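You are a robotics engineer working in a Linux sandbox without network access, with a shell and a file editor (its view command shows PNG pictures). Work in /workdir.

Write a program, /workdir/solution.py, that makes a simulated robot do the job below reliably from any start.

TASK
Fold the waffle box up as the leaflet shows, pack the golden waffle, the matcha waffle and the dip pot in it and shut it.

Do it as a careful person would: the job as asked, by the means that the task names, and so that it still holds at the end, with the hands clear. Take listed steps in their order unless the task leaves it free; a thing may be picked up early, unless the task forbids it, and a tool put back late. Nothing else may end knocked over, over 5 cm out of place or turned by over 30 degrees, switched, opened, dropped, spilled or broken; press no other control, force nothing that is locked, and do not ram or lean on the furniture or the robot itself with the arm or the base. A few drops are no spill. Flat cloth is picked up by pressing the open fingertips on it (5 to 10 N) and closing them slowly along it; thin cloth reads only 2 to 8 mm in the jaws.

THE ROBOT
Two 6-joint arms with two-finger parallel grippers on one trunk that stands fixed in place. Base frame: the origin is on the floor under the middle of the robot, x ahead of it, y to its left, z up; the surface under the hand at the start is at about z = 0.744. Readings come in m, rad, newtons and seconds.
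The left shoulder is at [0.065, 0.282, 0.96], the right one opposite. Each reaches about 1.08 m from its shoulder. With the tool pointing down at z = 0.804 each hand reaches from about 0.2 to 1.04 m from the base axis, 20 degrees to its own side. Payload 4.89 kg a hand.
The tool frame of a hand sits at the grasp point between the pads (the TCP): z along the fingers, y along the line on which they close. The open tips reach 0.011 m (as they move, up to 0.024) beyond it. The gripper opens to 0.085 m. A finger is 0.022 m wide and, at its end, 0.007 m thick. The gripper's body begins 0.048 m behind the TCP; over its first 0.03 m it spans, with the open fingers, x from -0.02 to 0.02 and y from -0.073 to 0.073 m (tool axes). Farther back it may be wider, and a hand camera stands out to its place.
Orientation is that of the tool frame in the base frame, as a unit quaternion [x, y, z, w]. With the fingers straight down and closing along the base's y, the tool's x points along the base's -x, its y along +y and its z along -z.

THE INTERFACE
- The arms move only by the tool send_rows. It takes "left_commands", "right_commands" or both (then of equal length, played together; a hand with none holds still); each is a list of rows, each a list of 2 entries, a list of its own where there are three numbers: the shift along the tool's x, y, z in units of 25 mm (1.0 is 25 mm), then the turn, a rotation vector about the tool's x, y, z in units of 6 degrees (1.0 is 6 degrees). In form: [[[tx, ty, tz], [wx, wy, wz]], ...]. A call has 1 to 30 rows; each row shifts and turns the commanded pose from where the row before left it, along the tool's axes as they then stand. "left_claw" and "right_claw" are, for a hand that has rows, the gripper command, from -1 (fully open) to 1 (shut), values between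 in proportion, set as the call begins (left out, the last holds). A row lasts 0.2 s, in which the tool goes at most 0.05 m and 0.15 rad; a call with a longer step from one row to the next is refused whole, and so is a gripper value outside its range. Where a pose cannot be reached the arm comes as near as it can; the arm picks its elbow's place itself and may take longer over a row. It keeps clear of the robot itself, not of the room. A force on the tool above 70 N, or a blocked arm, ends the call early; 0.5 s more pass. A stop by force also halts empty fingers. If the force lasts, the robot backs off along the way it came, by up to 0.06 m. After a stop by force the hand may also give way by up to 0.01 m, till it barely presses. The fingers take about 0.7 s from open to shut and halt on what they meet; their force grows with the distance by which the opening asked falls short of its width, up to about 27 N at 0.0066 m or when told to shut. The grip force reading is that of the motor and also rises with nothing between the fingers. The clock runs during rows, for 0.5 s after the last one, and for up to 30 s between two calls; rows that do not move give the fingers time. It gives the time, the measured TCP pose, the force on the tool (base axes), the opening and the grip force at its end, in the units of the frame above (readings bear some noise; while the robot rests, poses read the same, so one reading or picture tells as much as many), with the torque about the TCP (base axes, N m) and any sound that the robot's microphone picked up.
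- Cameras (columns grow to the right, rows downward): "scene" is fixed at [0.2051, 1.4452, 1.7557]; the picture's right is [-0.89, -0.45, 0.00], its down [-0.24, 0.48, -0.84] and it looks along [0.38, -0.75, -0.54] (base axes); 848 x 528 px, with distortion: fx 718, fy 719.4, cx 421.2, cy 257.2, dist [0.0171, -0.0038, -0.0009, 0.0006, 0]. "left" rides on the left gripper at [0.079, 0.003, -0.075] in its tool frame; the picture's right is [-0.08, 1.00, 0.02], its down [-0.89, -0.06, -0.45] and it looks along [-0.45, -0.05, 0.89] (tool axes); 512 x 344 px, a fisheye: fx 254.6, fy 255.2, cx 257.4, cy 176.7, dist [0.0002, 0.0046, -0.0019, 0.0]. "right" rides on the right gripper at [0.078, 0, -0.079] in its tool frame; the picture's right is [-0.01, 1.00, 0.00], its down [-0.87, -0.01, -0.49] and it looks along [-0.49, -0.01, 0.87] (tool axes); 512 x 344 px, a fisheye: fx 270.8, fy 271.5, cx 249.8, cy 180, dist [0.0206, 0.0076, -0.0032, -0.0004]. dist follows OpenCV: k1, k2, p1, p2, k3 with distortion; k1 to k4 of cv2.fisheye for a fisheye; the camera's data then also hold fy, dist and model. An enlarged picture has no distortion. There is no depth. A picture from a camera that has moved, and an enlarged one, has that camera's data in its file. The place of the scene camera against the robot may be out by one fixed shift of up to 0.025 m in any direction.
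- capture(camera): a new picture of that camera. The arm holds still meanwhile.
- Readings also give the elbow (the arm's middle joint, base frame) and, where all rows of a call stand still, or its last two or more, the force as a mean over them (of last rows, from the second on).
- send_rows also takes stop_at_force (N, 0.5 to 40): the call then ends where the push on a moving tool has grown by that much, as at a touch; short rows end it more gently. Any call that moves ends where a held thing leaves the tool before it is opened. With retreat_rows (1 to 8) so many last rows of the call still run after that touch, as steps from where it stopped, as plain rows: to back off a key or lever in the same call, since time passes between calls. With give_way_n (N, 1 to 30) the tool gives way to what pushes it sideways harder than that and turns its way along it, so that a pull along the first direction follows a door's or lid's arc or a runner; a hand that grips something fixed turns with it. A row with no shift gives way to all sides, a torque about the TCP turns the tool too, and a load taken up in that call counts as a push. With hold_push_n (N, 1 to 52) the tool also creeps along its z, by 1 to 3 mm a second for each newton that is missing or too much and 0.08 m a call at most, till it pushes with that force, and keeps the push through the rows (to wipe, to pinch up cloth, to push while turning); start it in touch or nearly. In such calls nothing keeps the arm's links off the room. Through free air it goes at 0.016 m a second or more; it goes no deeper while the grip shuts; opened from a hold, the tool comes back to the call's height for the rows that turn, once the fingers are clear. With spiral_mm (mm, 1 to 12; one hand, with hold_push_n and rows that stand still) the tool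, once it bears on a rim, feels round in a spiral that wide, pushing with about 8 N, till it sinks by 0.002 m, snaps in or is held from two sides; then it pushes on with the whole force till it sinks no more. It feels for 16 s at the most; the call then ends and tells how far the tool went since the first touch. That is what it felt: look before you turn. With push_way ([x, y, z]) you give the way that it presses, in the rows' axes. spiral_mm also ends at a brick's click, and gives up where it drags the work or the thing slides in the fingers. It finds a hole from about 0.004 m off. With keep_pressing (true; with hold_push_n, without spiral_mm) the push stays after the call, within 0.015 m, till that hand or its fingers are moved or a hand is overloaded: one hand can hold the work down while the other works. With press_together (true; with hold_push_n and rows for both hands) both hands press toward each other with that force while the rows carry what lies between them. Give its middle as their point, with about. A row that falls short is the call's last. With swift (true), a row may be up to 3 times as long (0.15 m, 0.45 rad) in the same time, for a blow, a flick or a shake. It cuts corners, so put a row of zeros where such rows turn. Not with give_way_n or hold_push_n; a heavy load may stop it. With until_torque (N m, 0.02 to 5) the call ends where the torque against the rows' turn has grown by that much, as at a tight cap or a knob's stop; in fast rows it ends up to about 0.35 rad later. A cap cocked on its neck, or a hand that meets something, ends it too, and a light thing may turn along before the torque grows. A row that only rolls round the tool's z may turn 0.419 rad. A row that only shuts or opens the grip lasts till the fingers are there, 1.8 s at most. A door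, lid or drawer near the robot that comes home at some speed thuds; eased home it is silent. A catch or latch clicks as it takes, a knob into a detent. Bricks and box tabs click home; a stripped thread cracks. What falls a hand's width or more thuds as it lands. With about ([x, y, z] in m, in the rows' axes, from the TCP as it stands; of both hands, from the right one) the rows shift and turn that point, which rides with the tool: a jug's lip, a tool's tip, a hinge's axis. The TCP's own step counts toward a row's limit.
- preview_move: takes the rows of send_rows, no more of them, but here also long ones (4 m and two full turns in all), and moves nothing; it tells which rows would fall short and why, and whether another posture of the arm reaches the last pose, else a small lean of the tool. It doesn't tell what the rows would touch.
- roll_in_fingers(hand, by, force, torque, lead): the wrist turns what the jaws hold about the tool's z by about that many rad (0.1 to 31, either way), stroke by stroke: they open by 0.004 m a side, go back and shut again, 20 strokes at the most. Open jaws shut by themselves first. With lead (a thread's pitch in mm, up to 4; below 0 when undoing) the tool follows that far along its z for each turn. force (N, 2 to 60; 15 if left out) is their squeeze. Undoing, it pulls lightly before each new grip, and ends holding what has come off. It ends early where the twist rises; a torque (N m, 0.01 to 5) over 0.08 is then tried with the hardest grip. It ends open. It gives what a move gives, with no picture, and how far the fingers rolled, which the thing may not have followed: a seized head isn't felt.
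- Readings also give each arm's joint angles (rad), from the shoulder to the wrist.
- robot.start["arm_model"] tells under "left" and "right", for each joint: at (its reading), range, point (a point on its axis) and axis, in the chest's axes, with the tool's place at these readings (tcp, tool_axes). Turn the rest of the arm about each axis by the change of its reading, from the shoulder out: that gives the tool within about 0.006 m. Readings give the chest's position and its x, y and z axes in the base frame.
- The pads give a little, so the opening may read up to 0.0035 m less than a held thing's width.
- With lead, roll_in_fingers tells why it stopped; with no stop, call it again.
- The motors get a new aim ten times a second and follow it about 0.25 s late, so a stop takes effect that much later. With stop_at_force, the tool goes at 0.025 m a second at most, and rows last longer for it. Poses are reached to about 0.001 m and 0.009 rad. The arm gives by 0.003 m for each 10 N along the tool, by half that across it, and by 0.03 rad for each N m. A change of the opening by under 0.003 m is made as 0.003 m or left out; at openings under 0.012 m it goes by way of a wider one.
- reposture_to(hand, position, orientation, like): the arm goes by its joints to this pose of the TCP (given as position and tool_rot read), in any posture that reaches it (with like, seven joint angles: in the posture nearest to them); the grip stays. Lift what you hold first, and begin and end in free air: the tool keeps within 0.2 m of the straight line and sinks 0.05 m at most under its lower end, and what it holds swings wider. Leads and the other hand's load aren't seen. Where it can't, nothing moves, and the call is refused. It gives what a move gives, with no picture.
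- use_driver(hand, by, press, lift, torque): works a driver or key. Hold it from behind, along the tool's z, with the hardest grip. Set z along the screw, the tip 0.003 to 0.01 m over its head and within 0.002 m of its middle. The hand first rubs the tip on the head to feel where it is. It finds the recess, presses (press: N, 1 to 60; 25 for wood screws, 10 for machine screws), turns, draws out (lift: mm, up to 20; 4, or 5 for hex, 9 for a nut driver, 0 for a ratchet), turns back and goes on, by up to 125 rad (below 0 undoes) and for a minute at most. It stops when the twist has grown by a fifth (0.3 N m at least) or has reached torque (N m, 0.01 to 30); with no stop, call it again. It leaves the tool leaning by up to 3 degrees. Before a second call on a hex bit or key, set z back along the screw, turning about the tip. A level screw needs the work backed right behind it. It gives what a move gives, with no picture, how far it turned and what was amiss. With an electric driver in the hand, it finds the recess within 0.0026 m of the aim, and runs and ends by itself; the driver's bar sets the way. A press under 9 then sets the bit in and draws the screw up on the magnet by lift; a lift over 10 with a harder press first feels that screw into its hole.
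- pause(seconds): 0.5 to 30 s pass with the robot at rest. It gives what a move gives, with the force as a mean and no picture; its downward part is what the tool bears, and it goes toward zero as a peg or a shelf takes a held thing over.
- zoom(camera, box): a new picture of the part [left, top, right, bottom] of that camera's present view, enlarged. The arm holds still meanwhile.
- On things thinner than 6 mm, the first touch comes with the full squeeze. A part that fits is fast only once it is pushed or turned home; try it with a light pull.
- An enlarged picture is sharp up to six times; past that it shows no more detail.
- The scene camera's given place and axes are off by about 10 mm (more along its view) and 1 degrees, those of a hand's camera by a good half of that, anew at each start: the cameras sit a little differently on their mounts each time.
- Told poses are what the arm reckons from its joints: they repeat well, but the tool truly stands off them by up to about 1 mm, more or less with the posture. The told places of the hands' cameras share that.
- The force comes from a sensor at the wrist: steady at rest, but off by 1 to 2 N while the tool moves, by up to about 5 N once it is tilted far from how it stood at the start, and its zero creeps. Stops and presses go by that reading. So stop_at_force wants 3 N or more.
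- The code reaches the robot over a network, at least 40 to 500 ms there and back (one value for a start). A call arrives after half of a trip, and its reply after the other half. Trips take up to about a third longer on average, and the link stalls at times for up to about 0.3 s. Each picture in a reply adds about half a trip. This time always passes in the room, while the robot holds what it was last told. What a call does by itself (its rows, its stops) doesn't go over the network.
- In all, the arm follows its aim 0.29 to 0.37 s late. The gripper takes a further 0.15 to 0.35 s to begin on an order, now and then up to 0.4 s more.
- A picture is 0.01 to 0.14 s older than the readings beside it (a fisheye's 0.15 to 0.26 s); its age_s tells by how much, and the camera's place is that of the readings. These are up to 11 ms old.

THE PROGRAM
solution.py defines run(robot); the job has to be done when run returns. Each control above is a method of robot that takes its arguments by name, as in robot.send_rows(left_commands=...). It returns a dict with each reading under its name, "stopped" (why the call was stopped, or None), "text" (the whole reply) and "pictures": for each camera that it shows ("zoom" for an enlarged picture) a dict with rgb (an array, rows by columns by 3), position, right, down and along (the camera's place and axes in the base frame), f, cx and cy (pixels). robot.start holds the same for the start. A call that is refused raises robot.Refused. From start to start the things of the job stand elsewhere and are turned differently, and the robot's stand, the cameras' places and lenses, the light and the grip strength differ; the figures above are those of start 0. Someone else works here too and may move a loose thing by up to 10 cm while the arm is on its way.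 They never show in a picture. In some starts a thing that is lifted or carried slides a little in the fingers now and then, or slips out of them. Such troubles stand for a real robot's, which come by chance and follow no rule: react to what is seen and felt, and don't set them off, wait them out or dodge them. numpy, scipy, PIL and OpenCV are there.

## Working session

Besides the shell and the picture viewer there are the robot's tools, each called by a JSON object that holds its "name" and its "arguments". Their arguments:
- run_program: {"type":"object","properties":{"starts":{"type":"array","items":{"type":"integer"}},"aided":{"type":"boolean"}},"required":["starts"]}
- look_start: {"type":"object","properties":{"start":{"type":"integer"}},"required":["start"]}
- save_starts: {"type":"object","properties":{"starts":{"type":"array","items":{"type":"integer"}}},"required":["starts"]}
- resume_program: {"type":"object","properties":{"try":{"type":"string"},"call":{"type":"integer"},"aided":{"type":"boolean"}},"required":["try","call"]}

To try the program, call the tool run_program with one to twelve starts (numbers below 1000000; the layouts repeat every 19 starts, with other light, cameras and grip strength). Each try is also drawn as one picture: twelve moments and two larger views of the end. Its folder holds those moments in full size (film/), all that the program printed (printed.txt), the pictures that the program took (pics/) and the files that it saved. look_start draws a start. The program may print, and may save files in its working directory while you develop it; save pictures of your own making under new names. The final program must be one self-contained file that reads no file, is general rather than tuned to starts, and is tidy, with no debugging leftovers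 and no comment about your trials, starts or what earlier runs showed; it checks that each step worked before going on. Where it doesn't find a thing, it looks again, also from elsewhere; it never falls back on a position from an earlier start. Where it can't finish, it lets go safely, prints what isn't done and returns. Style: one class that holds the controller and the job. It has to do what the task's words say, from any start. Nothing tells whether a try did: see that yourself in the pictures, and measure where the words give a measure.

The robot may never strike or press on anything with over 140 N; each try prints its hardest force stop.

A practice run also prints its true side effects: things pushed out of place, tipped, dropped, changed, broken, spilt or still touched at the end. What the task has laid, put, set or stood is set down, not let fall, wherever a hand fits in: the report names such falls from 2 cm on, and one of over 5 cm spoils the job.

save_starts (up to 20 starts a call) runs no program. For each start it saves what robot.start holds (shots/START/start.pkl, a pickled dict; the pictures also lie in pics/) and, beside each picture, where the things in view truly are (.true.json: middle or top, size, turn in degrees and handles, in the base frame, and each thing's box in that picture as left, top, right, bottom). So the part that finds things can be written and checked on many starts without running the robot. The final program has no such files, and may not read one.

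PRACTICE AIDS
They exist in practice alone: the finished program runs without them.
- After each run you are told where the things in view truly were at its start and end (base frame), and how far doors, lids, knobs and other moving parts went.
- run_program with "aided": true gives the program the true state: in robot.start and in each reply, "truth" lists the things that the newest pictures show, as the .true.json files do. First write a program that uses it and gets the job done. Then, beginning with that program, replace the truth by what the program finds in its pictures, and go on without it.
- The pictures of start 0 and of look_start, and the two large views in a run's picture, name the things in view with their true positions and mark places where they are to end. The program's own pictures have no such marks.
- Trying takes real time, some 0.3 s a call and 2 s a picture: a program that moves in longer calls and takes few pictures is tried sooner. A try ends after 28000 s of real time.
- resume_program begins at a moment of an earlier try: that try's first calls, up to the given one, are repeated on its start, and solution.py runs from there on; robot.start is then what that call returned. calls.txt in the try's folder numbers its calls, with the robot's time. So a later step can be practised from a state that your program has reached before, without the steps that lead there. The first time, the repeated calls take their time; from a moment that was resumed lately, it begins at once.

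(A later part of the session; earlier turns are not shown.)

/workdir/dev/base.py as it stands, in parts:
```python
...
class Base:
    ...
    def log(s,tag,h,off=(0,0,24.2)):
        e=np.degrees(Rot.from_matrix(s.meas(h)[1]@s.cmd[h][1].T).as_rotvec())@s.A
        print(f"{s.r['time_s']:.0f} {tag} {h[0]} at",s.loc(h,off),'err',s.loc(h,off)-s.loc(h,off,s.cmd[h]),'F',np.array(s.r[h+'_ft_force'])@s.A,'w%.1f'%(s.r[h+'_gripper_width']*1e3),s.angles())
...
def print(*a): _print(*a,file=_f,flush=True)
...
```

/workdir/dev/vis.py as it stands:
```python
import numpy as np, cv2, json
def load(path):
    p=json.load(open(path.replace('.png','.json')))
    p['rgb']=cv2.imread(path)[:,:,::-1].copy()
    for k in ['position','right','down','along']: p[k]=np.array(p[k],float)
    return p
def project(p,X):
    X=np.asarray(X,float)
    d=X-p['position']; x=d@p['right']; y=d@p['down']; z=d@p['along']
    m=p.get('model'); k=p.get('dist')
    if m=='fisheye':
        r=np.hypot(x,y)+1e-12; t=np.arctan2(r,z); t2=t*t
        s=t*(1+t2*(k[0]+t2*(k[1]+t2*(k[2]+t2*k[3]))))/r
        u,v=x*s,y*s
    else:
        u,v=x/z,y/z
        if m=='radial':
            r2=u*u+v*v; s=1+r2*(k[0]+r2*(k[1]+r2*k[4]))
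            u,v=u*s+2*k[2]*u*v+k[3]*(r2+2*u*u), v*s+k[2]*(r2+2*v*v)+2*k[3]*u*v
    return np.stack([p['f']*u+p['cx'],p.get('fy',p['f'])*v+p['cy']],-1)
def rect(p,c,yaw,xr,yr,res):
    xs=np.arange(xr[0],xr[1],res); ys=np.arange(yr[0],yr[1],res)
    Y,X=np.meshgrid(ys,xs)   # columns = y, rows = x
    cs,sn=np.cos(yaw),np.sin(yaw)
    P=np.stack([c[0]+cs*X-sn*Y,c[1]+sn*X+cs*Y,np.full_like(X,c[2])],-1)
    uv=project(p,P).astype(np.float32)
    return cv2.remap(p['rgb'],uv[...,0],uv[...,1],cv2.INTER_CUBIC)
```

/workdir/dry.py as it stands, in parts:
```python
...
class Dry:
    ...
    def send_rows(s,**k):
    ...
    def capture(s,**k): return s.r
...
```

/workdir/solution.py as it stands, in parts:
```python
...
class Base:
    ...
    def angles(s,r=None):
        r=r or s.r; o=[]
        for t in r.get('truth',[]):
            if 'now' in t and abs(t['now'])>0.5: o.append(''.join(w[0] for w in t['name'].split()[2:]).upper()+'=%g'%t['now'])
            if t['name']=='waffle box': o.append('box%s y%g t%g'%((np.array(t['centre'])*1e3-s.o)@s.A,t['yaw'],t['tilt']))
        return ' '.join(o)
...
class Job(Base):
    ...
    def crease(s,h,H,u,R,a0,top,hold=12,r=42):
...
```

View /workdir/tmp/m0.png

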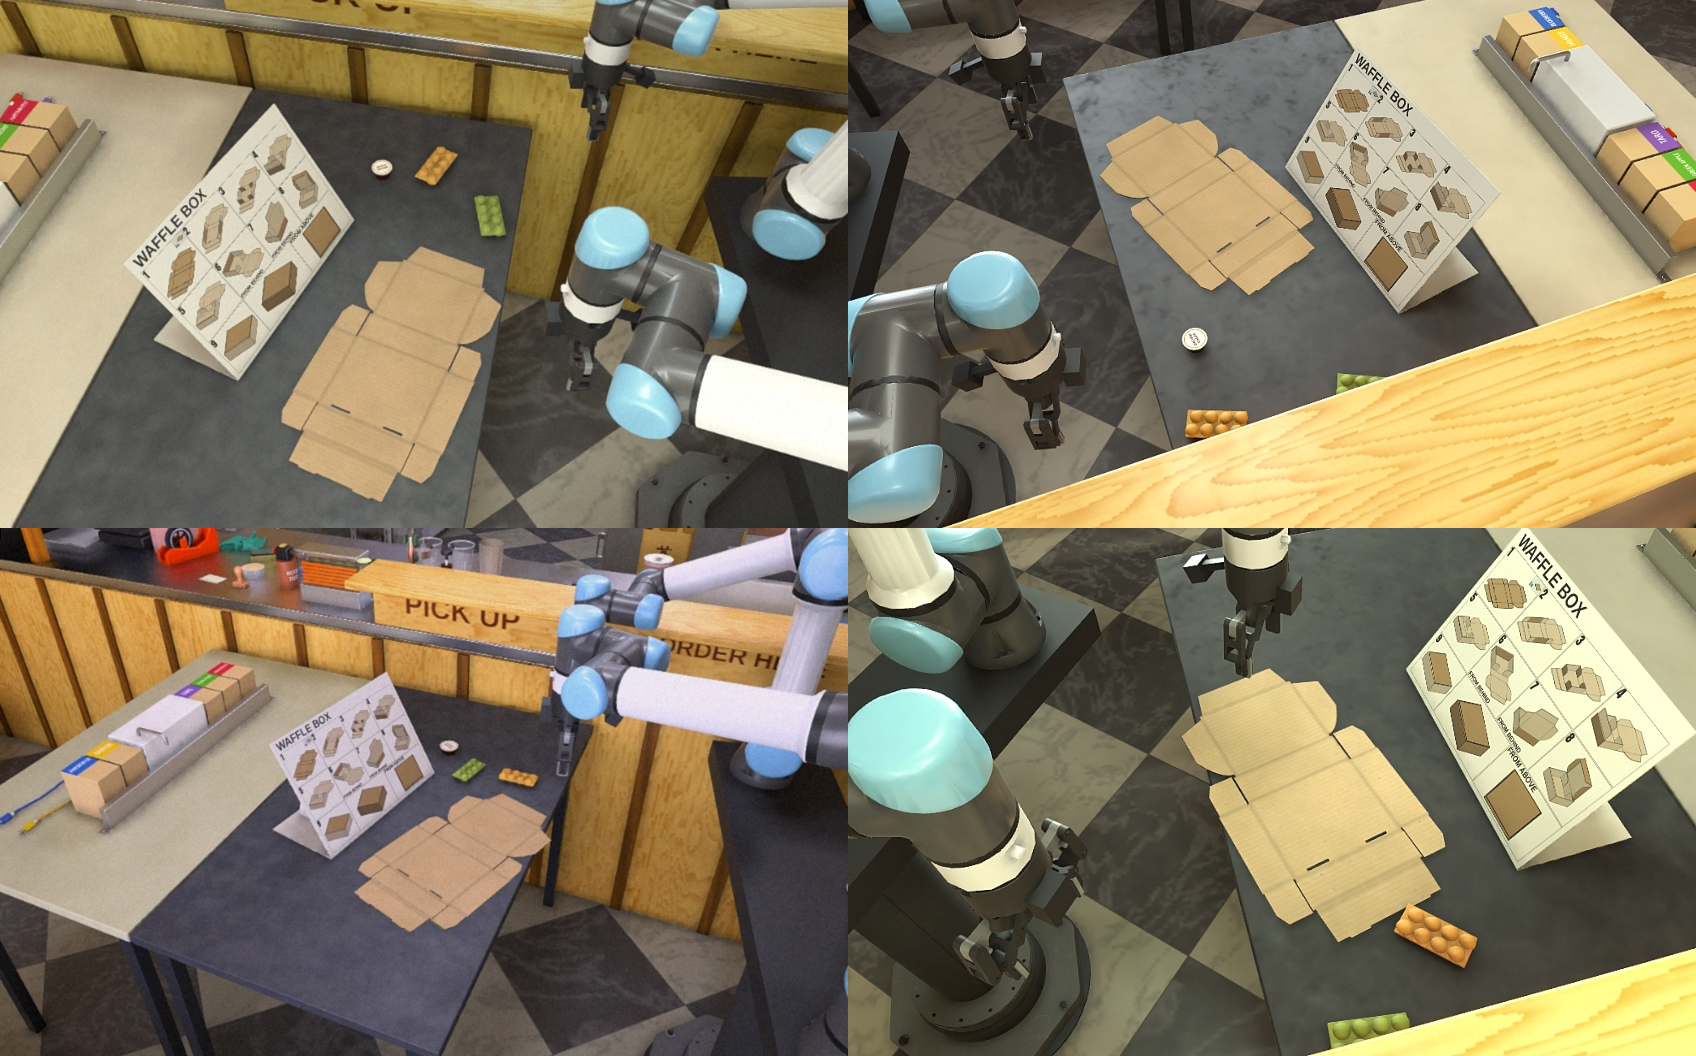

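```bash
cd /workdir && cat > tmp/room.py <<'EOF'
import sys,pickle; sys.path.insert(0,'dev')
from vis import *
from scipy.optimize import least_squares
np.set_printoptions(suppress=True,precision=3)
Z={13:.749,17:.739,10:.732,7:.733,0:.744}
def cam(i): return pickle.load(open(f'shots/{i}/start.pkl','rb'))['pictures']['scene']
def bp(i,u,v,dz=0):
    p=cam(i); r=least_squares(lambda x:project(p,[x[0],x[1],Z[i]+dz])-[u,v],[.8,0]); return r.x
for i,P in {13:dict(fr=(531,128),br=(252,90),f=(463,527),b=(27,527)),17:dict(fl=(1063-848,78),bl=(1335-848,19),f=(1175-848,452)),10:dict(fl=(440,1055-528),bl=(131,937-528),f=(570,790-528),br=(395,690-528)),0:dict(fl=(435,467),bl=(137,358),fr=(597,180))}.items():
    print(i,{k:bp(i,*v) for k,v in P.items()})
# leaflet
for i,(a,b,c,d) in {13:[(237,379),(354,219),(274,104),(124,263)],17:[(1285-848,168),(1397-848,312),(1500-848,192),(1358-848,42)],10:[(331,859-528),(434,775-528),(388,673-528),(269,743-528)],0:[(325,310),(435,242),(390,130),(262,187)]}.items():
    A,B=bp(i,*a),bp(i,*b); e=(B-A)/np.linalg.norm(B-A); n=np.array([-e[1],e[0]]); p=cam(i)
    r=least_squares(lambda x:np.r_[project(p,[*(B+n*x[0]),Z[i]+x[1]])-c,project(p,[*(A+n*x[0]),Z[i]+x[1]])-d],[.1,.2])
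    print(i,A,B,np.linalg.norm(B-A),r.x,r.cost)
# shelf: table frame from start 13/10/0/17
def frame(i,a,b):  # a=front-left or any, b = front pt further right
    A,B=bp(i,*a),bp(i,*b); e=(B-A)/np.linalg.norm(B-A); return A,e,np.array([-e[1],e[0]])
Wd=np.linalg.norm(bp(0,435,467)-bp(0,597,180)); print('width',Wd)
def ray(i,fr,u,v):
    A,e,n=fr; a=(bp(i,u,v,.2)-A)@e-Wd; b=(bp(i,u,v,.5)-A)@e-Wd; return np.array([a,b])
f0=frame(0,(435,467),(597,180)); f10=frame(10,(440,527),(570,262)); f17=frame(17,(215,78),(327,452))
print('offset beyond table end at height .2,.5')
print('shelf edge 0',ray(0,f0,357,40),'10',ray(10,f10,347,50),ray(10,f10,540,85),'17',ray(17,f17,1130-848,463),ray(17,f17,1690-848,282))
print('strip 0',ray(0,f0,300,72),'10',ray(10,f10,300,88))
EOF
python3 tmp/room.py
```

```text
13 {'fr': array([ 0.535, -0.696]), 'br': array([ 1.214, -0.818]), 'f': array([0.703, 0.215]), 'b': array([1.403, 0.232])}
17 {'fl': array([0.402, 0.791]), 'bl': array([1.094, 0.97 ]), 'f': array([ 0.67 , -0.173])}
10 {'fl': array([0.68 , 0.468]), 'bl': array([1.352, 0.32 ]), 'f': array([ 0.479, -0.372]), 'br': array([ 1.06 , -0.831])}
0 {'fl': array([0.58 , 0.645]), 'bl': array([1.279, 0.665]), 'fr': array([ 0.625, -0.613])}
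13 [ 1.11  -0.037] [ 0.929 -0.413] 0.41752128866989424 [0.145 0.265] 3.612836285970079
17 [0.913 0.452] [1.09  0.067] 0.42356971690113787 [0.158 0.264] 13.038617245648938
10 [1.019 0.011] [ 0.846 -0.373] 0.4211890664181424 [0.151 0.264] 1.0171442198042129
0 [1.014 0.34 ] [ 0.917 -0.051] 0.4027111887082479 [0.169 0.271] 15.429814501819715
width 1.2591759103443874
offset beyond table end at height .2,.5
shelf edge 0 [ 0.416 -0.503] 10 [ 0.291 -0.452] [ 0.26  -0.473] 17 [-0.186 -0.066] [-0.166 -0.052]
strip 0 [-0.009 -0.772] 10 [-0.088 -0.705]
```

```bash
cd /workdir && mkdir -p src
cat > src/a_model.py <<'EOF'
"""Fold a card waffle box, pack two waffles and a dip pot in it and shut it.

Lengths are in mm, angles in degrees and forces in N. Poses are 4 x 4 matrices. A place is
(x, y, z, yaw). The box frame has its origin on the table under the middle of the box's floor,
with y toward the lid and z up.
"""
from itertools import product
from types import SimpleNamespace

import cv2
import numpy as np
from numpy.linalg import inv, norm
from scipy.optimize import least_squares
from scipy.spatial.transform import Rotation

X, Y, Z = np.eye(3)
DOWN = np.diag([-1.0, 1.0, -1.0])
HANDS = ('left', 'right')
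OTHER = {'left': 'right', 'right': 'left'}
MIRROR = {'left': np.array([1.0, -1.0, 1.0]), 'right': np.ones(3)}
ARM_BASE = np.array([60.0, -420.0, 960.0])  # of the right arm; the left one is its mirror image
TIP = np.array([0.0, 0.0, 24.2])  # middle of the shut fingertips, in the tool frame
OPEN = 85.0
TABLE_GUESS = 744.0
LEAFLET_WIDTH, LEAFLET_LENGTH, LEAFLET_SLOPE = 420.0, 304.0, 60.0
FOODS = ('golden waffle', 'matcha waffle', 'dip pot')


def cos(angle):
    return np.cos(np.radians(angle))


def sin(angle):
    return np.sin(np.radians(angle))


def vec(*values):
    return np.array(values, float)


def unit(v):
    return v / norm(v, axis=-1, keepdims=True)


def heading(v):
    return np.degrees(np.arctan2(v[..., 1], v[..., 0]))


def wrap(angle, period=360):
    return (angle + period / 2) % period - period / 2


def turn(axis, angle):
    return Rotation.from_rotvec(unit(axis) * np.radians(angle)).as_matrix()


def rigid(position, rotation=np.eye(3)):
    pose = np.eye(4)
    pose[:3, :3], pose[:3, 3] = rotation, position
    return pose


def level(place):
    return rigid(place[:3], turn(Z, place[3]))


def apply(pose, points):
    return points @ pose[:3, :3].T + pose[:3, 3]


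def tool(point, rotation, spot=TIP):
    """The tool pose that puts this spot of the tool at the point."""
    return rigid(point - rotation @ spot, rotation)


def tip_length(width):
    """How far the fingertips reach beyond the TCP at this opening."""
    return np.sqrt(57.5 ** 2 - (width / 2 - 5.7) ** 2) - 33


def blank_panels():
    """Each panel's parent and its outline on the flat blank; the first edge is its crease."""
    def both(*half):
        return [(-half[0][0], half[0][1]), *half, *[(-x, y) for x, y in half[:0:-1]]]

    panels = {
        'floor': (None, both((91.5, -76.5), (91.5, 76.5))),
        'front wall': ('floor', both((92.6, -76.5), (92.6, -129.6))),
        'wall top': ('front wall', both((92.6, -129.6), (92.6, -136.3))),
        'inner wall': ('wall top', both((88.5, -136.3), (85.5, -187.7), (67, -187.7), (65, -190.8),
                                        (36, -190.8), (34, -187.7))),
        'back wall': ('floor', both((91, 76.5), (91, 129.7))),
        'lid': ('back wall', both((86.8, 129.7), (86.8, 272.6))),
        'flap': ('lid', both((81.3, 272.6), (69.8, 316.5))),
    }
    side = [(91.5, -73.3), (91.5, 73.3), (143.5, 73.3), (143.5, -73.3)]
    ear = [(94.2, 73.3), (142, 73.3), (142, 113.5), (132.2, 133.2), (94.2, 133.2)]
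    wing = [(86.8, 265.3), (86.8, 136), (95, 137.5), (104.3, 143.2), (113, 152.8), (122, 166.5),
            (130.8, 184.5), (130.8, 248)]
    for word, sx in (('left', -1), ('right', 1)):
        panels[word + ' side'] = ('floor', side * vec(sx, 1))
        panels[word + ' front ear'] = (word + ' side', ear * vec(sx, -1))
        panels[word + ' back ear'] = (word + ' side', ear * vec(sx, 1))
        panels[word + ' wing'] = ('lid', wing * vec(sx, 1))
    made = {}
    for name, (parent, outline) in panels.items():
        corners = np.c_[outline, np.full(len(outline), 1.5)]
        out = unit(np.cross(corners[1] - corners[0], Z))
        sense = np.sign((corners.mean(0) - corners[0]) @ out)
        rim, normals = [], []
        for a, b in zip(corners[1:], np.roll(corners, -1, 0)[1:]):
            count = int(norm(b - a) / 4.5)
            rim += [a + (b - a) * (k + 0.5) / count for k in range(count)]
            normals += [-sense * unit(np.cross(b - a, Z))] * count
        mask = cv2.fillPoly(np.zeros((700, 700), np.uint8), [np.int32(corners[:, :2] + 350.5)], 1)
        made[name] = SimpleNamespace(parent=parent, corners=corners, hinge=corners[:2].mean(0),
                                     out=sense * out, rim=np.array(rim), normals=np.array(normals),
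                                     mask=mask > 0)
    return made


PANELS = blank_panels()


def panel_poses(box, angles):
    """What takes each panel from the flat blank to where it is at these fold angles."""
    poses = {None: box}
    for name, panel in PANELS.items():
        rotation = turn(np.cross(panel.out, Z), angles.get(name, 0))
        poses[name] = poses[panel.parent] @ tool(panel.hinge, rotation, panel.hinge)
    del poses[None]
    return poses


def wrist_axes(position, z):
    """Wrist centre, outward and sideways axes of the arm's plane, and the last link's axis."""
    wrist = position - 242 * z
    v = wrist - ARM_BASE
    pan = heading(v) - np.degrees(np.arcsin(134 / np.maximum(norm(v[:, :2], axis=1), 135)))
    out = np.c_[cos(pan), sin(pan), 0 * pan]
    side = np.cross(Z, out)
    return wrist, out, side, unit(np.cross(z, side))


def stances(hand, poses):
    """Poses as (position, direction of the fingers, roll of the last joint)."""
    x, z, position = (poses[:, :3, k] * MIRROR[hand] for k in (0, 2, 3))
    back = -wrist_axes(position, z)[3]
    roll = np.degrees(np.arctan2((np.cross(back, x) * z).sum(1), (back * x).sum(1)))
    return np.c_[poses[:, :3, 3], poses[:, :3, 2], roll]


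def stance_poses(hand, rows):
    z, roll = unit(rows[:, 3:6]) * MIRROR[hand], rows[:, 6:]
    back = -wrist_axes(rows[:, :3] * MIRROR[hand], z)[3]
    x, z = (back * cos(roll) + np.cross(z, back) * sin(roll)) * MIRROR[hand], z * MIRROR[hand]
    poses = np.tile(np.eye(4), (len(rows), 1, 1))
    poses[:, :3] = np.stack([x, np.cross(z, x), z, rows[:, :3]], 2)
    return poses


def arm_shape(hand, poses, width):
    """Balls round the arm at each pose (the fingers' first), and what it has to spare in reach."""
    poses = np.reshape(poses, (-1, 4, 4))
    z, position = (poses[:, :3, k] * MIRROR[hand] for k in (2, 3))
    wrist, out, side, link = wrist_axes(position, z)
    knuckle = wrist - 100 * link
    cuff = knuckle - 127 * side
    far, high = ((cuff - ARM_BASE) * out).sum(1), cuff[:, 2] - ARM_BASE[2]
    span = np.hypot(far, high)
    rise = np.arctan2(high, far) + np.arccos(np.clip((26961 + span ** 2) / (850 * span), -1, 1))
    elbow = ARM_BASE + 425 * (np.cos(rise)[:, None] * out + np.sin(rise)[:, None] * Z) + 7 * side
    tip, half = tip_length(width), width / 2
    gripper = [((0, s * (half + 4), tip - 8), (0, s * (half + 12), tip - 36), 12, 3) for s in (-1, 1)]
    gripper += [((0, s * (half + 17), tip - 53), (0, s * (47 + half / 4), tip - 90), 17, 3) for s in (-1, 1)]
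    gripper += [((0, -17, -80), (0, 17, -80), 29, 2), ((-40, 0, -112), (-40, 0, -95), 21, 2),
                ((0, 0, -112), (0, 0, -130), 40, 2), ((55, 0, -112), (82, 0, -99), 20, 2)]
    arm = [(position - 155 * z, wrist - 20 * z, 41, 5), (wrist + 10 * link, knuckle - 10 * link, 42, 5),
           (knuckle, cuff - 20 * side, 42, 6), (cuff, elbow, 43, 11),
           (elbow + 131 * side, ARM_BASE + 138 * side, 60, 8)]
    local = np.concatenate([np.linspace(a, b, n) for a, b, _, n in gripper])
    centres = [local @ poses[:, :3, :3].transpose(0, 2, 1) + poses[:, None, :3, 3]]
    centres += [np.linspace(a, b, n, axis=1) * MIRROR[hand] for a, b, _, n in arm]
    radii = np.concatenate([[radius] * n for _, _, radius, n in gripper + arm])
    spare = np.minimum(np.minimum(810 - span, span - 200), 2 * (172 - abs(stances(hand, poses)[:, 6])))
    return SimpleNamespace(centres=np.concatenate(centres, 1), radii=radii, spare=spare)


def arm_gaps(shape, other):
    """The least distance from each pose of one arm to any pose of the other."""
    a, b = shape.centres, other.centres.reshape(-1, 3)
    squares = (a * a).sum(2)[..., None] + (b * b).sum(1) - 2 * a @ b.T
    gaps = np.sqrt(np.maximum(squares, 0)) - np.tile(other.radii, len(other.centres))
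    return (gaps.min(2) - shape.radii).min(1)


def block_gaps(points, blocks):
    """The distance of each point from the nearest block, given as (pose, half sizes)."""
    gaps = np.full(points.shape[:-1], 1e3)
    for pose, half in blocks:
        beyond = abs((points - pose[:3, 3]) @ pose[:3, :3]) - half
        gaps = np.minimum(gaps, norm(np.maximum(beyond, 0), axis=-1) + np.minimum(beyond.max(-1), 0))
    return gaps


def project(lens, eye, points):
    """Pixels of points, for a camera with this lens at the pose eye."""
    x, y, z = np.moveaxis((points - eye[:3, 3]) @ eye[:3, :3], -1, 0)
    k = lens.get('dist')
    if lens.get('model') == 'fisheye':
        radius = np.hypot(x, y) + 1e-9
        theta = np.minimum(np.arctan2(radius, z), 1.4)
        scale = theta * np.polyval([k[3], k[2], k[1], k[0], 1], theta ** 2) / radius
        u, v = x * scale, y * scale
    else:
        u, v = (np.clip(c / np.maximum(z, 1), -1.5, 1.5) for c in (x, y))
        if k is not None:
            r2 = u * u + v * v
            scale = np.polyval([k[4], k[1], k[0], 1], r2)
            u, v = (u * scale + 2 * k[2] * u * v + k[3] * (r2 + 2 * u * u),
                    v * scale + 2 * k[3] * u * v + k[2] * (r2 + 2 * v * v))
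    return np.stack([lens['f'] * u + lens['cx'], lens.get('fy', lens['f']) * v + lens['cy']], -1)


def sample(image, pixels):
    """The image's values between its pixels."""
    grid = np.float32(pixels).reshape(-1, pixels.shape[-2], 2)
    values = cv2.remap(image, grid, None, cv2.INTER_LINEAR, borderMode=cv2.BORDER_REPLICATE)
    return values.reshape(pixels.shape[:-1] + image.shape[2:])


class WaffleBoxJob:
    """The controller and the job. A step that goes wrong raises RuntimeError."""

    def __init__(self, robot):
        self.robot = robot
        self.reply = robot.start
        self.aim = {hand: self.pose(hand) for hand in HANDS}
        self.grip = {hand: self.width(hand) for hand in HANDS}
        self.tare = {hand: np.zeros(3) for hand in HANDS}
        self.lens, self.mount = {}, {}
        self.trim = {camera: np.eye(4) for camera in HANDS + ('scene',)}
        self.place = vec(0, 0, TABLE_GUESS, 0)
        self.angles = {}
        self.corner = None  # the table's front right corner, with x into the table
        self.leaflet = None  # the middle of the leaflet's lower edge, with x to its back
        self.foods = {}
        self.holder = None  # the hand that holds the box down, and its pose in the box frame

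    @property
    def box(self):
        return level(self.place)

EOF
cat > src/b_motion.py <<'EOF'
    # ------------------------------------------------------------------ moving

    def pose(self, hand):
        rotation = Rotation.from_quat(self.reply[hand + '_tool_rot']).as_matrix()
        return rigid(1000 * np.array(self.reply[hand + '_position']), rotation)

    def width(self, hand):
        return 1000 * self.reply[hand + '_gripper_width']

    def force(self, hand):
        """The force on the tool since it was last in free air, in the box's axes."""
        return (self.reply[hand + '_ft_force'] - self.tare[hand]) @ self.box[:3, :3]

    def spot(self, hand, spot=TIP):
        """Where a spot of the tool is, in the box frame."""
        return apply(inv(self.box) @ self.pose(hand), spot)

    def move(self, paths, step=40, grip=None, wait=1, **options):
        """Take the hands together through their lists of poses. Returns why they stopped, if so."""
        self.grip.update(grip or {})
        tracks = {hand: [self.aim[hand]] for hand in paths}
        for goals in zip(*paths.values()):
            legs = [inv(track[-1]) @ goal for track, goal in zip(tracks.values(), goals)]
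            legs = [(leg[:3, 3], Rotation.from_matrix(leg[:3, :3]).as_rotvec()) for leg in legs]
            count = 1 + int(max(max(norm(shift) / step, norm(spin) / 0.14) for shift, spin in legs))
            for track, (shift, spin) in zip(tracks.values(), legs):
                track += [track[-1] @ rigid(shift * t, Rotation.from_rotvec(spin * t).as_matrix())
                          for t in np.arange(1, count + 1) / count]
        for track in tracks.values():
            track += track[-1:] * wait
        for first in range(0, len(track) - 1, 30):
            call = dict(options)
            for hand in tracks:
                part = tracks[hand][first:first + 31]
                rows = [inv(a) @ b for a, b in zip(part, part[1:])]
                call[hand + '_commands'] = [
                    [np.round(row[:3, 3] / 25, 7).tolist(),
                     np.round(Rotation.from_matrix(row[:3, :3]).as_rotvec(degrees=True) / 6, 7).tolist()]
                    for row in rows]
                if first == 0 and hand in (grip or {}):
                    call[hand + '_claw'] = float(np.clip(1 - 2 * grip[hand] / OPEN, -1, 1))
            self.reply = self.robot.send_rows(**call)
            self.heard_log()  #dbg
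            stopped = self.reply['stopped'] or ('out of reach' if 'short by' in self.reply['text'] else None)
            for hand in tracks:
                self.aim[hand] = self.pose(hand) if stopped else tracks[hand][first:first + 31][-1]
            if stopped:
                return stopped
        return None

    def run_path(self, hand, path, width=None, **options):
        """Take one hand through poses in the box frame."""
        grip = None if width is None else {hand: width}
        stopped = self.move({hand: [self.box @ pose for pose in path]}, grip=grip, **options)
        if stopped:
            raise RuntimeError(f'the {hand} arm stopped: {stopped}')

    def nudge(self, hand, shift, **options):
        self.run_path(hand, [rigid(shift) @ inv(self.box) @ self.aim[hand]], **options)

    def set_grip(self, hand, width):
        self.move({hand: [self.aim[hand]]}, grip={hand: width}, wait=4)

    def pause(self, seconds):
        self.reply = self.robot.pause(seconds=seconds)

    def room_blocks(self):
        """Table, counter and leaflet; until these are found, all that is as low as the leaflet."""
        height = 0 if self.leaflet is not None else LEAFLET_LENGTH * sin(LEAFLET_SLOPE)
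        blocks = [(rigid((0, 0, self.place[2] + height - 500)), vec(3000, 3000, 500))]
        if self.leaflet is not None:
            sheet = level(self.leaflet) @ rigid(0, turn(Y, -LEAFLET_SLOPE))
            blocks += [(sheet @ rigid(X * LEAFLET_LENGTH / 2), vec(LEAFLET_LENGTH, LEAFLET_WIDTH, 0) / 2 + 6),
                       (level(self.corner) @ rigid((0, -500, 0)), vec(3000, 500, 370)),
                       (level(self.corner) @ rigid((0, -500, 260)), vec(3000, 550, 110))]
        return blocks

    def card_blocks(self, **changes):
        poses = panel_poses(self.box, {**self.angles, **changes})
        return [(poses[name] @ rigid((panel.corners.min(0) + panel.corners.max(0)) / 2),
                 np.ptp(panel.corners, axis=0) / 2 + 1.5 * Z) for name, panel in PANELS.items()]

    def food_blocks(self, but=None):
        return [(level(food.place) @ rigid(Z * food.size[2] / 2), food.size / 2)
                for name, food in self.foods.items() if name != but]

    def shape(self, hand):
        return arm_shape(hand, self.pose(hand), self.width(hand))

    @staticmethod
    def clearance(shape, blocks, other=None, skip=0):
        """Room to spare at each pose of an arm, not counting its first balls (skip)."""
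        gaps = (block_gaps(shape.centres[:, skip:], blocks) - shape.radii[skip:]).min(1)
        if other is not None:
            gaps = np.minimum(gaps, arm_gaps(shape, other))
        return np.minimum(gaps, shape.spare)

    def route(self, hand, goal, width):
        """Poses on a free way to the goal, and the most by which they lack clearance."""
        start, end, rest = stances(hand, np.array([self.aim[hand], goal, self.rest_pose(hand)]))
        blocks = self.room_blocks() + self.card_blocks() + self.food_blocks()
        other = self.shape(OTHER[hand])
        random = np.random.default_rng(0)

        def raised(stance, height):
            return np.r_[stance[:2], max(stance[2], self.place[2] + height), stance[3:]]

        def ways():
            for height in (0, 120, 180, 250, 320):
                yield start, raised(start, height), raised(end, height), end
            for _ in range(120):
                via = random.dirichlet((1, 1, 1)) @ np.array([start, end, rest])
                via += random.normal(size=7) * (60, 60, 40, 0.25, 0.25, 0, 30)
                heights = random.uniform(60, 280, 3)
                yield start, raised(start, heights[0]), raised(via, heights[1]), raised(end, heights[2]), end

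        best = None
        for way in ways():
            rows = [start]
            for a, b in zip(way, way[1:]):
                steps = norm(b[:3] - a[:3]) / 38, norm(b[3:6] - a[3:6]) / 0.12, abs(b[6] - a[6]) / 7
                if max(steps) > 0:
                    rows += [*np.linspace(a, b, int(max(steps)) + 2)[1:], b]
            poses = stance_poses(hand, np.array(rows))
            gaps = self.clearance(arm_shape(hand, poses, width), blocks, other)
            count = np.arange(len(gaps))
            wanted = np.minimum(15, np.minimum(gaps[0] + 2 * count, gaps[-1] + 2 * count[::-1]))
            lack = (wanted - gaps).max()
            if best is None or lack < best[1]:
                best = poses, lack
            if lack < 2:
                break
        return best

    def travel(self, hand, goal, width=None):
        """Go through free air to a pose in the base frame."""
        width = self.grip[hand] if width is None else width
        if width < self.grip[hand]:
            self.set_grip(hand, width)
        poses, lack = self.route(hand, goal, width)
        self.note('travel', hand, len(poses), 'lack %.1f' % lack) if lack > 2 else 0  #dbg
        if lack > 11:
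            raise RuntimeError(f'the {hand} arm has no free way')
        stopped = self.move({hand: poses}, grip={hand: width}, wait=2)
        if stopped:
            raise RuntimeError(f'the {hand} arm stopped: {stopped}')
        if norm(self.pose(hand)[:3, 3] - goal[:3, 3]) > 3.5:
            self.note('resync', hand, self.pose(hand)[:3, 3] - goal[:3, 3])  #dbg
            self.aim[hand] = self.pose(hand)
            self.move({hand: [goal]}, wait=2)
        self.tare[hand] = np.array(self.reply[hand + '_ft_force'])

    def rest_pose(self, hand):
        """A pose near the arm's base, swung as far from the box as the room allows."""
        base = ARM_BASE * MIRROR[hand]
        poses = []
        for swing in range(50, -30, -10):
            rotation = turn(Z, heading(self.place[:3] - base) - swing * MIRROR[hand][1])
            poses.append(rigid(base + rotation @ vec(420, 0, 120), rotation @ DOWN))
        gaps = self.clearance(arm_shape(hand, poses, OPEN), self.room_blocks()[1:])
        return poses[np.argmax(np.minimum(gaps, 60))]

    def park(self, hand):
        goal = self.rest_pose(hand)
        if norm(self.aim[hand][:3, 3] - goal[:3, 3]) > 30:
            self.travel(hand, goal)

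EOF
cat > src/c_vision.py <<'EOF'
    # ------------------------------------------------------------------ seeing

    def view(self, camera, picture=None):
        """A picture with its camera's data and the arms' shapes."""
        picture = picture or self.robot.capture(camera=camera)['pictures'][camera]
        axes = np.column_stack([picture['right'], picture['down'], picture['along']])
        told = rigid(1000 * np.array(picture['position']), Rotation.from_matrix(axes).as_matrix())
        if camera in HANDS:
            self.lens[camera], self.mount[camera] = picture, inv(self.pose(camera)) @ told
        view = SimpleNamespace(camera=camera, lens=picture, told=told, eye=told @ self.trim[camera],
                               rgb=np.float32(picture['rgb']), arms=[self.shape(hand) for hand in HANDS])
        self.keep(view)  #dbg
        return view

    @staticmethod
    def in_sight(view, points):
        """Which points lie in the picture and not behind an arm."""
        height, width = view.lens['rgb'].shape[:2]
        pixels = project(view.lens, view.eye, points)
        rays = points - view.eye[:3, 3]
        depth = norm(rays, axis=-1)
        rays = rays / depth[..., None]
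        seen = (pixels > 4).all(-1) & (pixels < (width - 5, height - 5)).all(-1)
        seen &= rays @ view.eye[:3, 2] > cos(57)
        for arm in view.arms:
            for centre, radius in zip(arm.centres[0] - view.eye[:3, 3], arm.radii + 4):
                if norm(centre) > radius + 25:
                    along = rays @ centre
                    seen &= (along < np.sqrt(centre @ centre - radius ** 2)) | (along > depth + radius)
        return seen

    @staticmethod
    def card_depth(view, poses, points):
        """Where the ray to each point first meets card, as a multiple of the point's distance."""
        depth = np.full(points.shape[:-1], np.inf)
        for name, pose in poses.items():
            origin, rays = apply(inv(pose), view.eye[:3, 3]), (points - view.eye[:3, 3]) @ pose[:3, :3]
            t = (1.5 - origin[2]) / (rays[..., 2] + 1e-9)
            cells = np.clip(origin[:2] + rays[..., :2] * t[..., None] + 350.5, 0, 699).astype(int)
            met = PANELS[name].mask[cells[..., 1], cells[..., 0]] & (t > 0)
            depth = np.where(met, np.minimum(depth, t), depth)
        return depth

    def look(self, hand, points, distance, unlike=()):
        """Take a picture from where the hand sees these points best, and unlike earlier views."""
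        middle = (points.min(0) + points.max(0)) / 2
        eyes, slants = [], []
        for slant, bearing, roll in product((0, 15, 30, 45), range(0, 360, 30), range(0, 360, 30)):
            if slant or not bearing:
                facing = turn(turn(Z, bearing) @ Y, slant) @ turn(Z, roll) @ DOWN
                eyes.append(rigid(middle - facing[:, 2] * distance / cos(slant), facing @ turn(X, -10)))
                slants.append(slant)
        poses = np.array(eyes) @ inv(self.mount[hand])
        shape, other = arm_shape(hand, poses, OPEN), self.shape(OTHER[hand])
        gaps = self.clearance(shape, self.room_blocks() + self.card_blocks(), other)
        rolls = stances(hand, poses)[:, 6] - stances(hand, self.aim[hand][None])[0, 6]
        scores = {}
        for k in np.flatnonzero((gaps > 20) & (poses[:, 2, 2] < -0.55)):
            own = SimpleNamespace(centres=shape.centres[k:k + 1, :12], radii=shape.radii[:12])
            seen = self.in_sight(SimpleNamespace(lens=self.lens[hand], eye=eyes[k], arms=[own, other]), points)
            novelty = min([1] + [norm(eyes[k][:3, :3] - view.eye[:3, :3]) / 3
                                 + norm(eyes[k][:3, 3] - view.eye[:3, 3]) / 700 for view in unlike])
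            scores[k] = seen.mean() + 0.8 * novelty - (slants[k] / 80) ** 2 - abs(rolls[k]) / 3000
        if not scores:
            raise RuntimeError(f'the {hand} hand has nowhere to look from')
        self.travel(hand, poses[max(scores, key=scores.get)], OPEN)
        return self.view(hand)

    def table_grid(self, cell=4):
        x, y = np.meshgrid(np.arange(250, 1450, cell), np.arange(-950, 1000, cell))
        return np.dstack([x, y, np.full(x.shape, self.place[2])])

    def slopes(self, view, grid, channel, blur):
        """The gradient of one colour over the table's plane, with strong edges levelled."""
        image = cv2.GaussianBlur(sample(view.rgb, project(view.lens, view.eye, grid))[..., channel], (0, 0), blur)
        slope = np.dstack(np.gradient(image)[::-1])
        seen = cv2.resize(np.float32(self.in_sight(view, grid[::3, ::3])), image.shape[::-1])
        return np.float32(slope / (norm(slope, axis=2, keepdims=True) + 8) * seen[..., None])

    @staticmethod
    def match_outline(slope, points, normals, yaw, cell=4):
        """How well a bright shape with this outline and yaw fits at each cell of the grid."""
        rotation = turn(Z, yaw)[:2, :2]
        cells = np.round(points[:, :2] @ rotation.T / cell).astype(int)
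        reach = abs(cells).max()
        kernel = np.zeros((2 * reach + 1, 2 * reach + 1, 2), np.float32)
        np.add.at(kernel, (cells[:, 1] + reach, cells[:, 0] + reach), -normals[:, :2] @ rotation.T)
        return sum(cv2.filter2D(slope[..., k], -1, kernel[..., k], borderType=cv2.BORDER_CONSTANT)
                   for k in (0, 1)) / len(points)

    def spot_blank(self, views):
        """The flat blank's rough place in the view that shows it best, or None."""
        grid = self.table_grid()
        points, normals = (np.concatenate([getattr(p, key) for p in PANELS.values()]) for key in ('rim', 'normals'))
        above = SimpleNamespace(eye=rigid(1e4 * Z))
        outer = np.isinf(self.card_depth(above, panel_poses(np.eye(4), {}), points + 5 * normals))
        best = 0.22, None
        for view in views:
            slope = self.slopes(view, grid, 0, 1.5)
            for yaw in range(0, 360, 3):
                fit = self.match_outline(slope, points[outer], normals[outer], yaw)
                if fit.max() > best[0]:
                    best = fit.max(), np.r_[grid.reshape(-1, 3)[fit.argmax()], yaw]
        self.note('spot_blank', best)  #dbg
        return best[1]

    def card_edges(self, view, reach):
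        """Points of the card's outline, and where the picture shows an edge within reach (pixels)."""
        poses = panel_poses(self.box, self.angles)
        points, outward, along = [], [], []
        for name, panel in PANELS.items():
            face = 1.5 * np.sign(apply(inv(poses[name]), view.eye[:3, 3])[2])
            points.append(apply(poses[name], panel.rim + face * Z))
            outward.append(panel.normals @ poses[name][:3, :3].T)
            along.append(np.cross(panel.normals, Z) @ poses[name][:3, :3].T)
        points, outward, along = map(np.concatenate, (points, outward, along))
        pixels = project(view.lens, view.eye, points)
        normals = unit(project(view.lens, view.eye, points + along) - pixels)[:, ::-1] * (1, -1)
        spread = ((project(view.lens, view.eye, points + outward) - pixels) * normals).sum(1)
        normals *= np.sign(spread)[:, None]
        usable = (abs(spread) > 0.15) & self.in_sight(view, points)
        for beyond in (3, 7):
            usable &= np.isinf(self.card_depth(view, poses, points + beyond * outward))
        points, pixels, normals = points[usable], pixels[usable], normals[usable]
        if not usable.any():
            return points, pixels, normals, 0
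        offsets = np.arange(-reach - 2, reach + 3)
        profile = sample(view.rgb, pixels[:, None] + normals[:, None] * offsets[:, None])[..., 0]
        drop = profile[:, :-2] - profile[:, 2:]
        peak = 1 + (drop[:, 1:-1] * (1 - 0.4 * abs(offsets[2:-2]) / reach)).argmax(1)
        before, at, after = (drop[np.arange(len(peak)), peak + k] for k in (-1, 0, 1))
        found = (at > 22) & (at >= before) & (at >= after)
        shift = offsets[1 + peak] + 0.5 * (after - before) / np.maximum(2 * at - before - after, 1e-3)
        pixels = pixels + normals * shift[:, None]
        return apply(inv(self.box), points[found]), pixels[found], normals[found], usable.sum()

    def fit_box(self, views, reaches=(8, 4, 2), calibrate=False):
        """Fit the box's place to its outline, and if asked the table's height and the cameras' poses.

        Returns the share of the outline that lies where it should.
        """
        free = [0, 1, 2, 3] if calibrate else [0, 1, 3]
        cameras = list(self.trim) if calibrate else []

        def misses(values):
            self.place[free] = values[:len(free)]
            trims = values[len(free):].reshape(-1, 6)
            for camera, trim in zip(cameras, trims):
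                self.trim[camera] = rigid(trim[:3], Rotation.from_rotvec(trim[3:] / 500).as_matrix())
            parts = []
            for view, (points, pixels, normals, _) in zip(views, edges):
                view.eye = view.told @ self.trim[view.camera]
                parts.append(((project(view.lens, view.eye, apply(self.box, points)) - pixels) * normals).sum(1))
            return np.concatenate(parts + [trims.ravel() / 8])

        values = np.r_[self.place[free], np.zeros(6 * len(cameras))]
        for reach in reaches:
            edges = [self.card_edges(view, reach) for view in views]
            count = sum(len(edge[0]) for edge in edges)
            if count < 25:
                return 0
            values = least_squares(misses, values, loss='cauchy', f_scale=reach / 4, max_nfev=25).x
            left = misses(values)[:count]
        share = (abs(left) < 1.3).sum() / sum(edge[3] for edge in edges)
        self.note('fit_box share %.2f n %d rms %.2f' % (share, count, np.median(abs(left)) * 1.48), self.place, self.box_error())  #dbg
        return share

    def card_points(self, names=PANELS):
        poses = panel_poses(self.box, self.angles)
        return np.concatenate([apply(poses[name], PANELS[name].corners) for name in names])

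    def find_blank(self):
        """Find the blank and, with it as a target, true up the cameras. Returns the views taken."""
        views = [self.view(camera, picture) for camera, picture in self.robot.start['pictures'].items()]
        place = self.spot_blank(views)
        self.move({hand: [rigid(Z * max(0, 1080 - aim[2, 3])) @ aim] for hand, aim in self.aim.items()})
        for hand, y in (('left', 300), ('right', -200), ('left', 50), ('left', 550)):
            if place is None:
                place = self.spot_blank([self.look(hand, vec((780, y, TABLE_GUESS)), 430)])
        if place is None:
            raise RuntimeError('the blank is not in sight')
        self.place = place
        for hand in HANDS:
            self.park(hand)
        views.append(self.view('scene'))
        for hand in HANDS:
            own = []
            for _ in range(4):
                own.append(self.look(hand, self.card_points(), 420, own))
            self.park(hand)
            views += own
        self.place = self.spot_blank([views[4], views[8]])
        self.fit_box(views, (12, 8, 5, 3, 2), calibrate=True)
        return views

EOF
cat > src/dbg.py <<'EOF'


import pickle, time, traceback
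np.set_printoptions(suppress=True, linewidth=200, precision=1)
_f = open('log.txt', 'w')
def _note(s, *a): print('%.0f' % s.reply.get('time_s', 0), *a, file=_f, flush=True)
def _heard(s):
    ex = [l for l in s.reply['text'].split('\n') if l and not l.startswith(('left_', 'right_', 'chest', 'time_s', 'stops so')) and 'joints allow' not in l]
    if ex: s.note('>>', [e[:150] for e in ex])
def _truth(s, name, r=None):
    for t in (r or s.reply).get('truth', []):
        if t['name'] == name: return t
def _box_error(s):
    t = s.truth('waffle box')
    if not t: return ''
    return 'true-est %s yaw %.1f t%g' % (apply(inv(s.box), np.array(t['centre']) * 1e3) - 1.5 * Z, wrap(t['yaw'] - s.place[3]), t['tilt'])
def _true_angles(s):
    return ' '.join(''.join(w[0] for w in t['name'].split()[2:]).upper() + '=%g' % t['now'] for t in sorted(s.reply.get('truth', []), key=lambda t: t['name']) if 'now' in t and abs(t['now'] - s.last.get(t['name'], 0)) > .7 and not s.last.update({t['name']: t['now']}))
def _log(s, tag, h, spot=TIP):
    s.note(tag, h[0], 'at', s.spot(h, spot), 'err', (s.pose(h) - s.aim[h])[:3, 3] @ s.box[:3, :3], 'F', s.force(h), 'w%.1f' % s.width(h), s.true_angles(), s.box_error())
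def _keep(s, view):
    s.kept = getattr(s, 'kept', 0) + 1
    state = {k: v for k, v in s.__dict__.items() if k not in ('robot', 'reply', 'lens')}
    v = dict(view.__dict__); v.pop('rgb'); v['lens'] = dict(v['lens'])
    pickle.dump((v, state, s.reply.get('truth')), open('view%03d.pkl' % s.kept, 'wb'))
    s.note('view', s.kept, view.camera)
for _k, _v in dict(note=_note, heard_log=_heard, truth=_truth, box_error=_box_error, true_angles=_true_angles, log=_log, keep=_keep, last={}).items():
    setattr(WaffleBoxJob, _k, _v)
EOF
cat > build.sh <<'EOF'
#!/bin/bash
cd /workdir
if [ "$1" = final ]; then cat src/[a-z]_*.py | grep -v '#dbg$' > solution.py
else cat src/[a-z]_*.py src/dbg.py "$@" > solution.py; fi
python3 -m py_compile solution.py
EOF
chmod +x build.sh && ./build.sh && cat > tmp/t1.py <<'EOF'
import os,sys,pickle,json,time,types
os.chdir('/workdir/tmp'); exec(open('/workdir/solution.py').read())
for i in range(19):
    st=pickle.load(open(f'../shots/{i}/start.pkl','rb'))
    t=[t for t in json.load(open(f'../shots/{i}/pics/000_scene.true.json'))['things'] if t['name']=='waffle box'][0]
    s=WaffleBoxJob(types.SimpleNamespace(start=st)); s.keep=lambda v:0; out=[]
    s.note=lambda *a:out.append('%.2f'%a[1][0])
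    t0=time.time()
    for c,p in st['pictures'].items():
        pl=s.spot_blank([s.view(c,p)])
        out.append(c[0]+str(None if pl is None else np.r_[pl[:2]-np.array(t['centre'][:2])*1e3,wrap(pl[3]-t['yaw'])].round().astype(int)))
    print(i,*out,'%.1fs'%(time.time()-t0))
EOF
python3 tmp/t1.py
```

```text
0 0.60 s[ -3 -30   1] 0.27 r[5 6 1] 0.65 l[ 1 -6  1] 2.9s
1 0.67 s[ 7 23 -1] 0.27 r[ 7  3 -1] 0.62 l[-1 -5 -1] 2.8s
2 0.74 s[ 10 -25  -1] 0.47 r[  2 -13  -1] 0.59 l[ 6 -1 -1] 2.9s
3 0.71 s[12  5  0] 0.22 rNone 0.54 l[12 -7  0] 2.9s
4 0.69 s[3 1 1] 0.34 r[ -5 -11   1] 0.59 l[-13   1   1] 2.9s
5 0.65 s[  9 -18  -1] 0.42 r[ -7 -14  -1] 0.52 l[-3 -6 -1] 2.8s
6 0.65 s[-31  -2  -1] 0.54 r[ -3 -10  -1] 0.53 l[-3 10 -1] 2.9s
7 0.60 s[ 36 -11  -2] 0.30 r[-12 -15   1] 0.60 l[-4  1 -2] 2.9s
8 0.67 s[16 14  1] 0.33 r[ 8 18  1] 0.71 l[-4  6  1] 2.9s
9 0.70 s[-25 -37  -2] 0.45 r[ -1 -13  -2] 0.67 l[-5  3  1] 2.9s
10 0.70 s[-43 -20  -2] 0.34 r[ -3 -12   1] 0.60 l[-19   0   1] 3.0s
11 0.73 s[-6  5  0] 0.33 r[ 2 -3  0] 0.57 l[-10   5   0] 2.9s
12 0.64 s[-9  7  2] 0.36 r[ 3  3 -1] 0.52 l[-21   3  -1] 2.9s
13 0.71 s[-3 31 -1] 0.37 r[-3 -5 -1] 0.58 l[ 9 -5 -1] 2.9s
14 0.72 s[-2  3  1] 0.30 r[-10  11  -2] 0.57 l[10  7  1] 3.0s
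15 0.54 s[-11  -6   1] 0.49 r[-3 -6  1] 0.60 l[1 2 1] 3.0s
16 0.69 s[-18 -32  -2] 0.34 r[18  8  1] 0.56 l[2 0 1] 2.9s
17 0.68 s[-61  16   0] 0.24 r[ -29 -780   -9] 0.52 l[-9  0  0] 2.9s
18 0.70 s[ -4 -21  -2] 0.50 r[  0 -21  -2] 0.69 l[-8 -1 -2] 3.1s
```

```bash
cd /workdir && python3 - <<'EOF'
import re
s=open('src/c_vision.py').read()
a=s.index("    def find_blank(self):")
s=s[:a]+'''    def find_blank(self):
        """Find the blank and, with it as a target, true up the hand cameras. Returns the views taken."""
        views = [self.view(hand) for hand in HANDS]
        place = self.spot_blank(views)
        self.move({hand: [rigid(Z * max(0, 1080 - aim[2, 3])) @ aim] for hand, aim in self.aim.items()})
        if place is None:
            place = self.spot_blank([self.view('scene')])
        for y in (300, 0, 600):
            if place is None:
                place = self.spot_blank([self.look('left', vec((780, y, TABLE_GUESS)), 430)])
        if place is None:
            raise RuntimeError('the blank is not in sight')
        self.place = place
        for hand in HANDS:
            self.park(OTHER[hand])
            own = []
            for _ in range(4):
                own.append(self.look(hand, self.card_points(), 420, own))
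            views += own
        self.place = self.spot_blank(views[2::4])
        self.fit_box(views, (12, 8, 5, 3, 2), calibrate=True)
        return views

'''
s=s.replace("best = 0.22, None","best = 0.35, None")
open('src/c_vision.py','w').write(s)
s=open('src/c_vision.py').read().replace("cameras = list(self.trim) if calibrate else []","cameras = HANDS if calibrate else ()")
open('src/c_vision.py','w').write(s)
EOF
cat > dev/x1.py <<'EOF'
def run(robot):
    s=WaffleBoxJob(robot)
    try:
        t0=time.time(); s.find_blank(); s.note('trim',[(s.trim[h][:3,3],Rotation.from_matrix(s.trim[h][:3,:3]).as_rotvec(degrees=True)) for h in HANDS],time.time()-t0)
        s.park('right')
        s.leaflet=vec(3000,0,740,0); s.corner=vec(0,-3000,740,0)
        h=min(HANDS,key=lambda h:norm((s.place[:3]-ARM_BASE*MIRROR[h])[:2]))
        R=inv(s.box)[:3,:3]@DOWN
        d=inv(s.box)[:3,:3]@Y
        s.travel(h,s.box@tool(vec(0,20,25),R),0)
        s.run_path(h,[tool(vec(0,20,-6),R)],step=4,stop_at_force=6); s.log('touch',h)
    except RuntimeError as e: s.note(e); s.log('touch',h)
    s.nudge(h,Z*(s.force(h)[2]-15)/3); s.log('pressed',h)
    s.nudge(h,d*30,step=8); s.log('drag',h)
    s.nudge(h,Z*30); s.set_grip(h,85); s.log('up',h)
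    p=s.spot(h); p[2]=2
    sp=Z*tip_length(85)
    s.run_path(h,[tool(p+Z*5,R,sp),tool(p-Z*1,R,sp)],step=4); s.log('two tips',h,sp)
    s.run_path(h,[tool(p-Z*1+d*30,turn(Z,10)@R,sp)],step=5); s.log('turned',h,sp)
    s.nudge(h,Z*30); s.set_grip(h,0)
    p=inv(s.box)@np.r_[s.place[:3]+vec(0,470,0),1]; p=p[:3]
    s.park('right'); h='left'
    s.travel(h,s.box@tool(p+Z*25,R),0)
    s.run_path(h,[tool(p+Z*3,R),tool(p-Z*5,R)],step=4); s.log('table',h)
    s.nudge(h,d*20,step=5); s.log('table drag',h)
    s.nudge(h,Z*40)
EOF
./build.sh dev/x1.py
```

```text
(no output)
```

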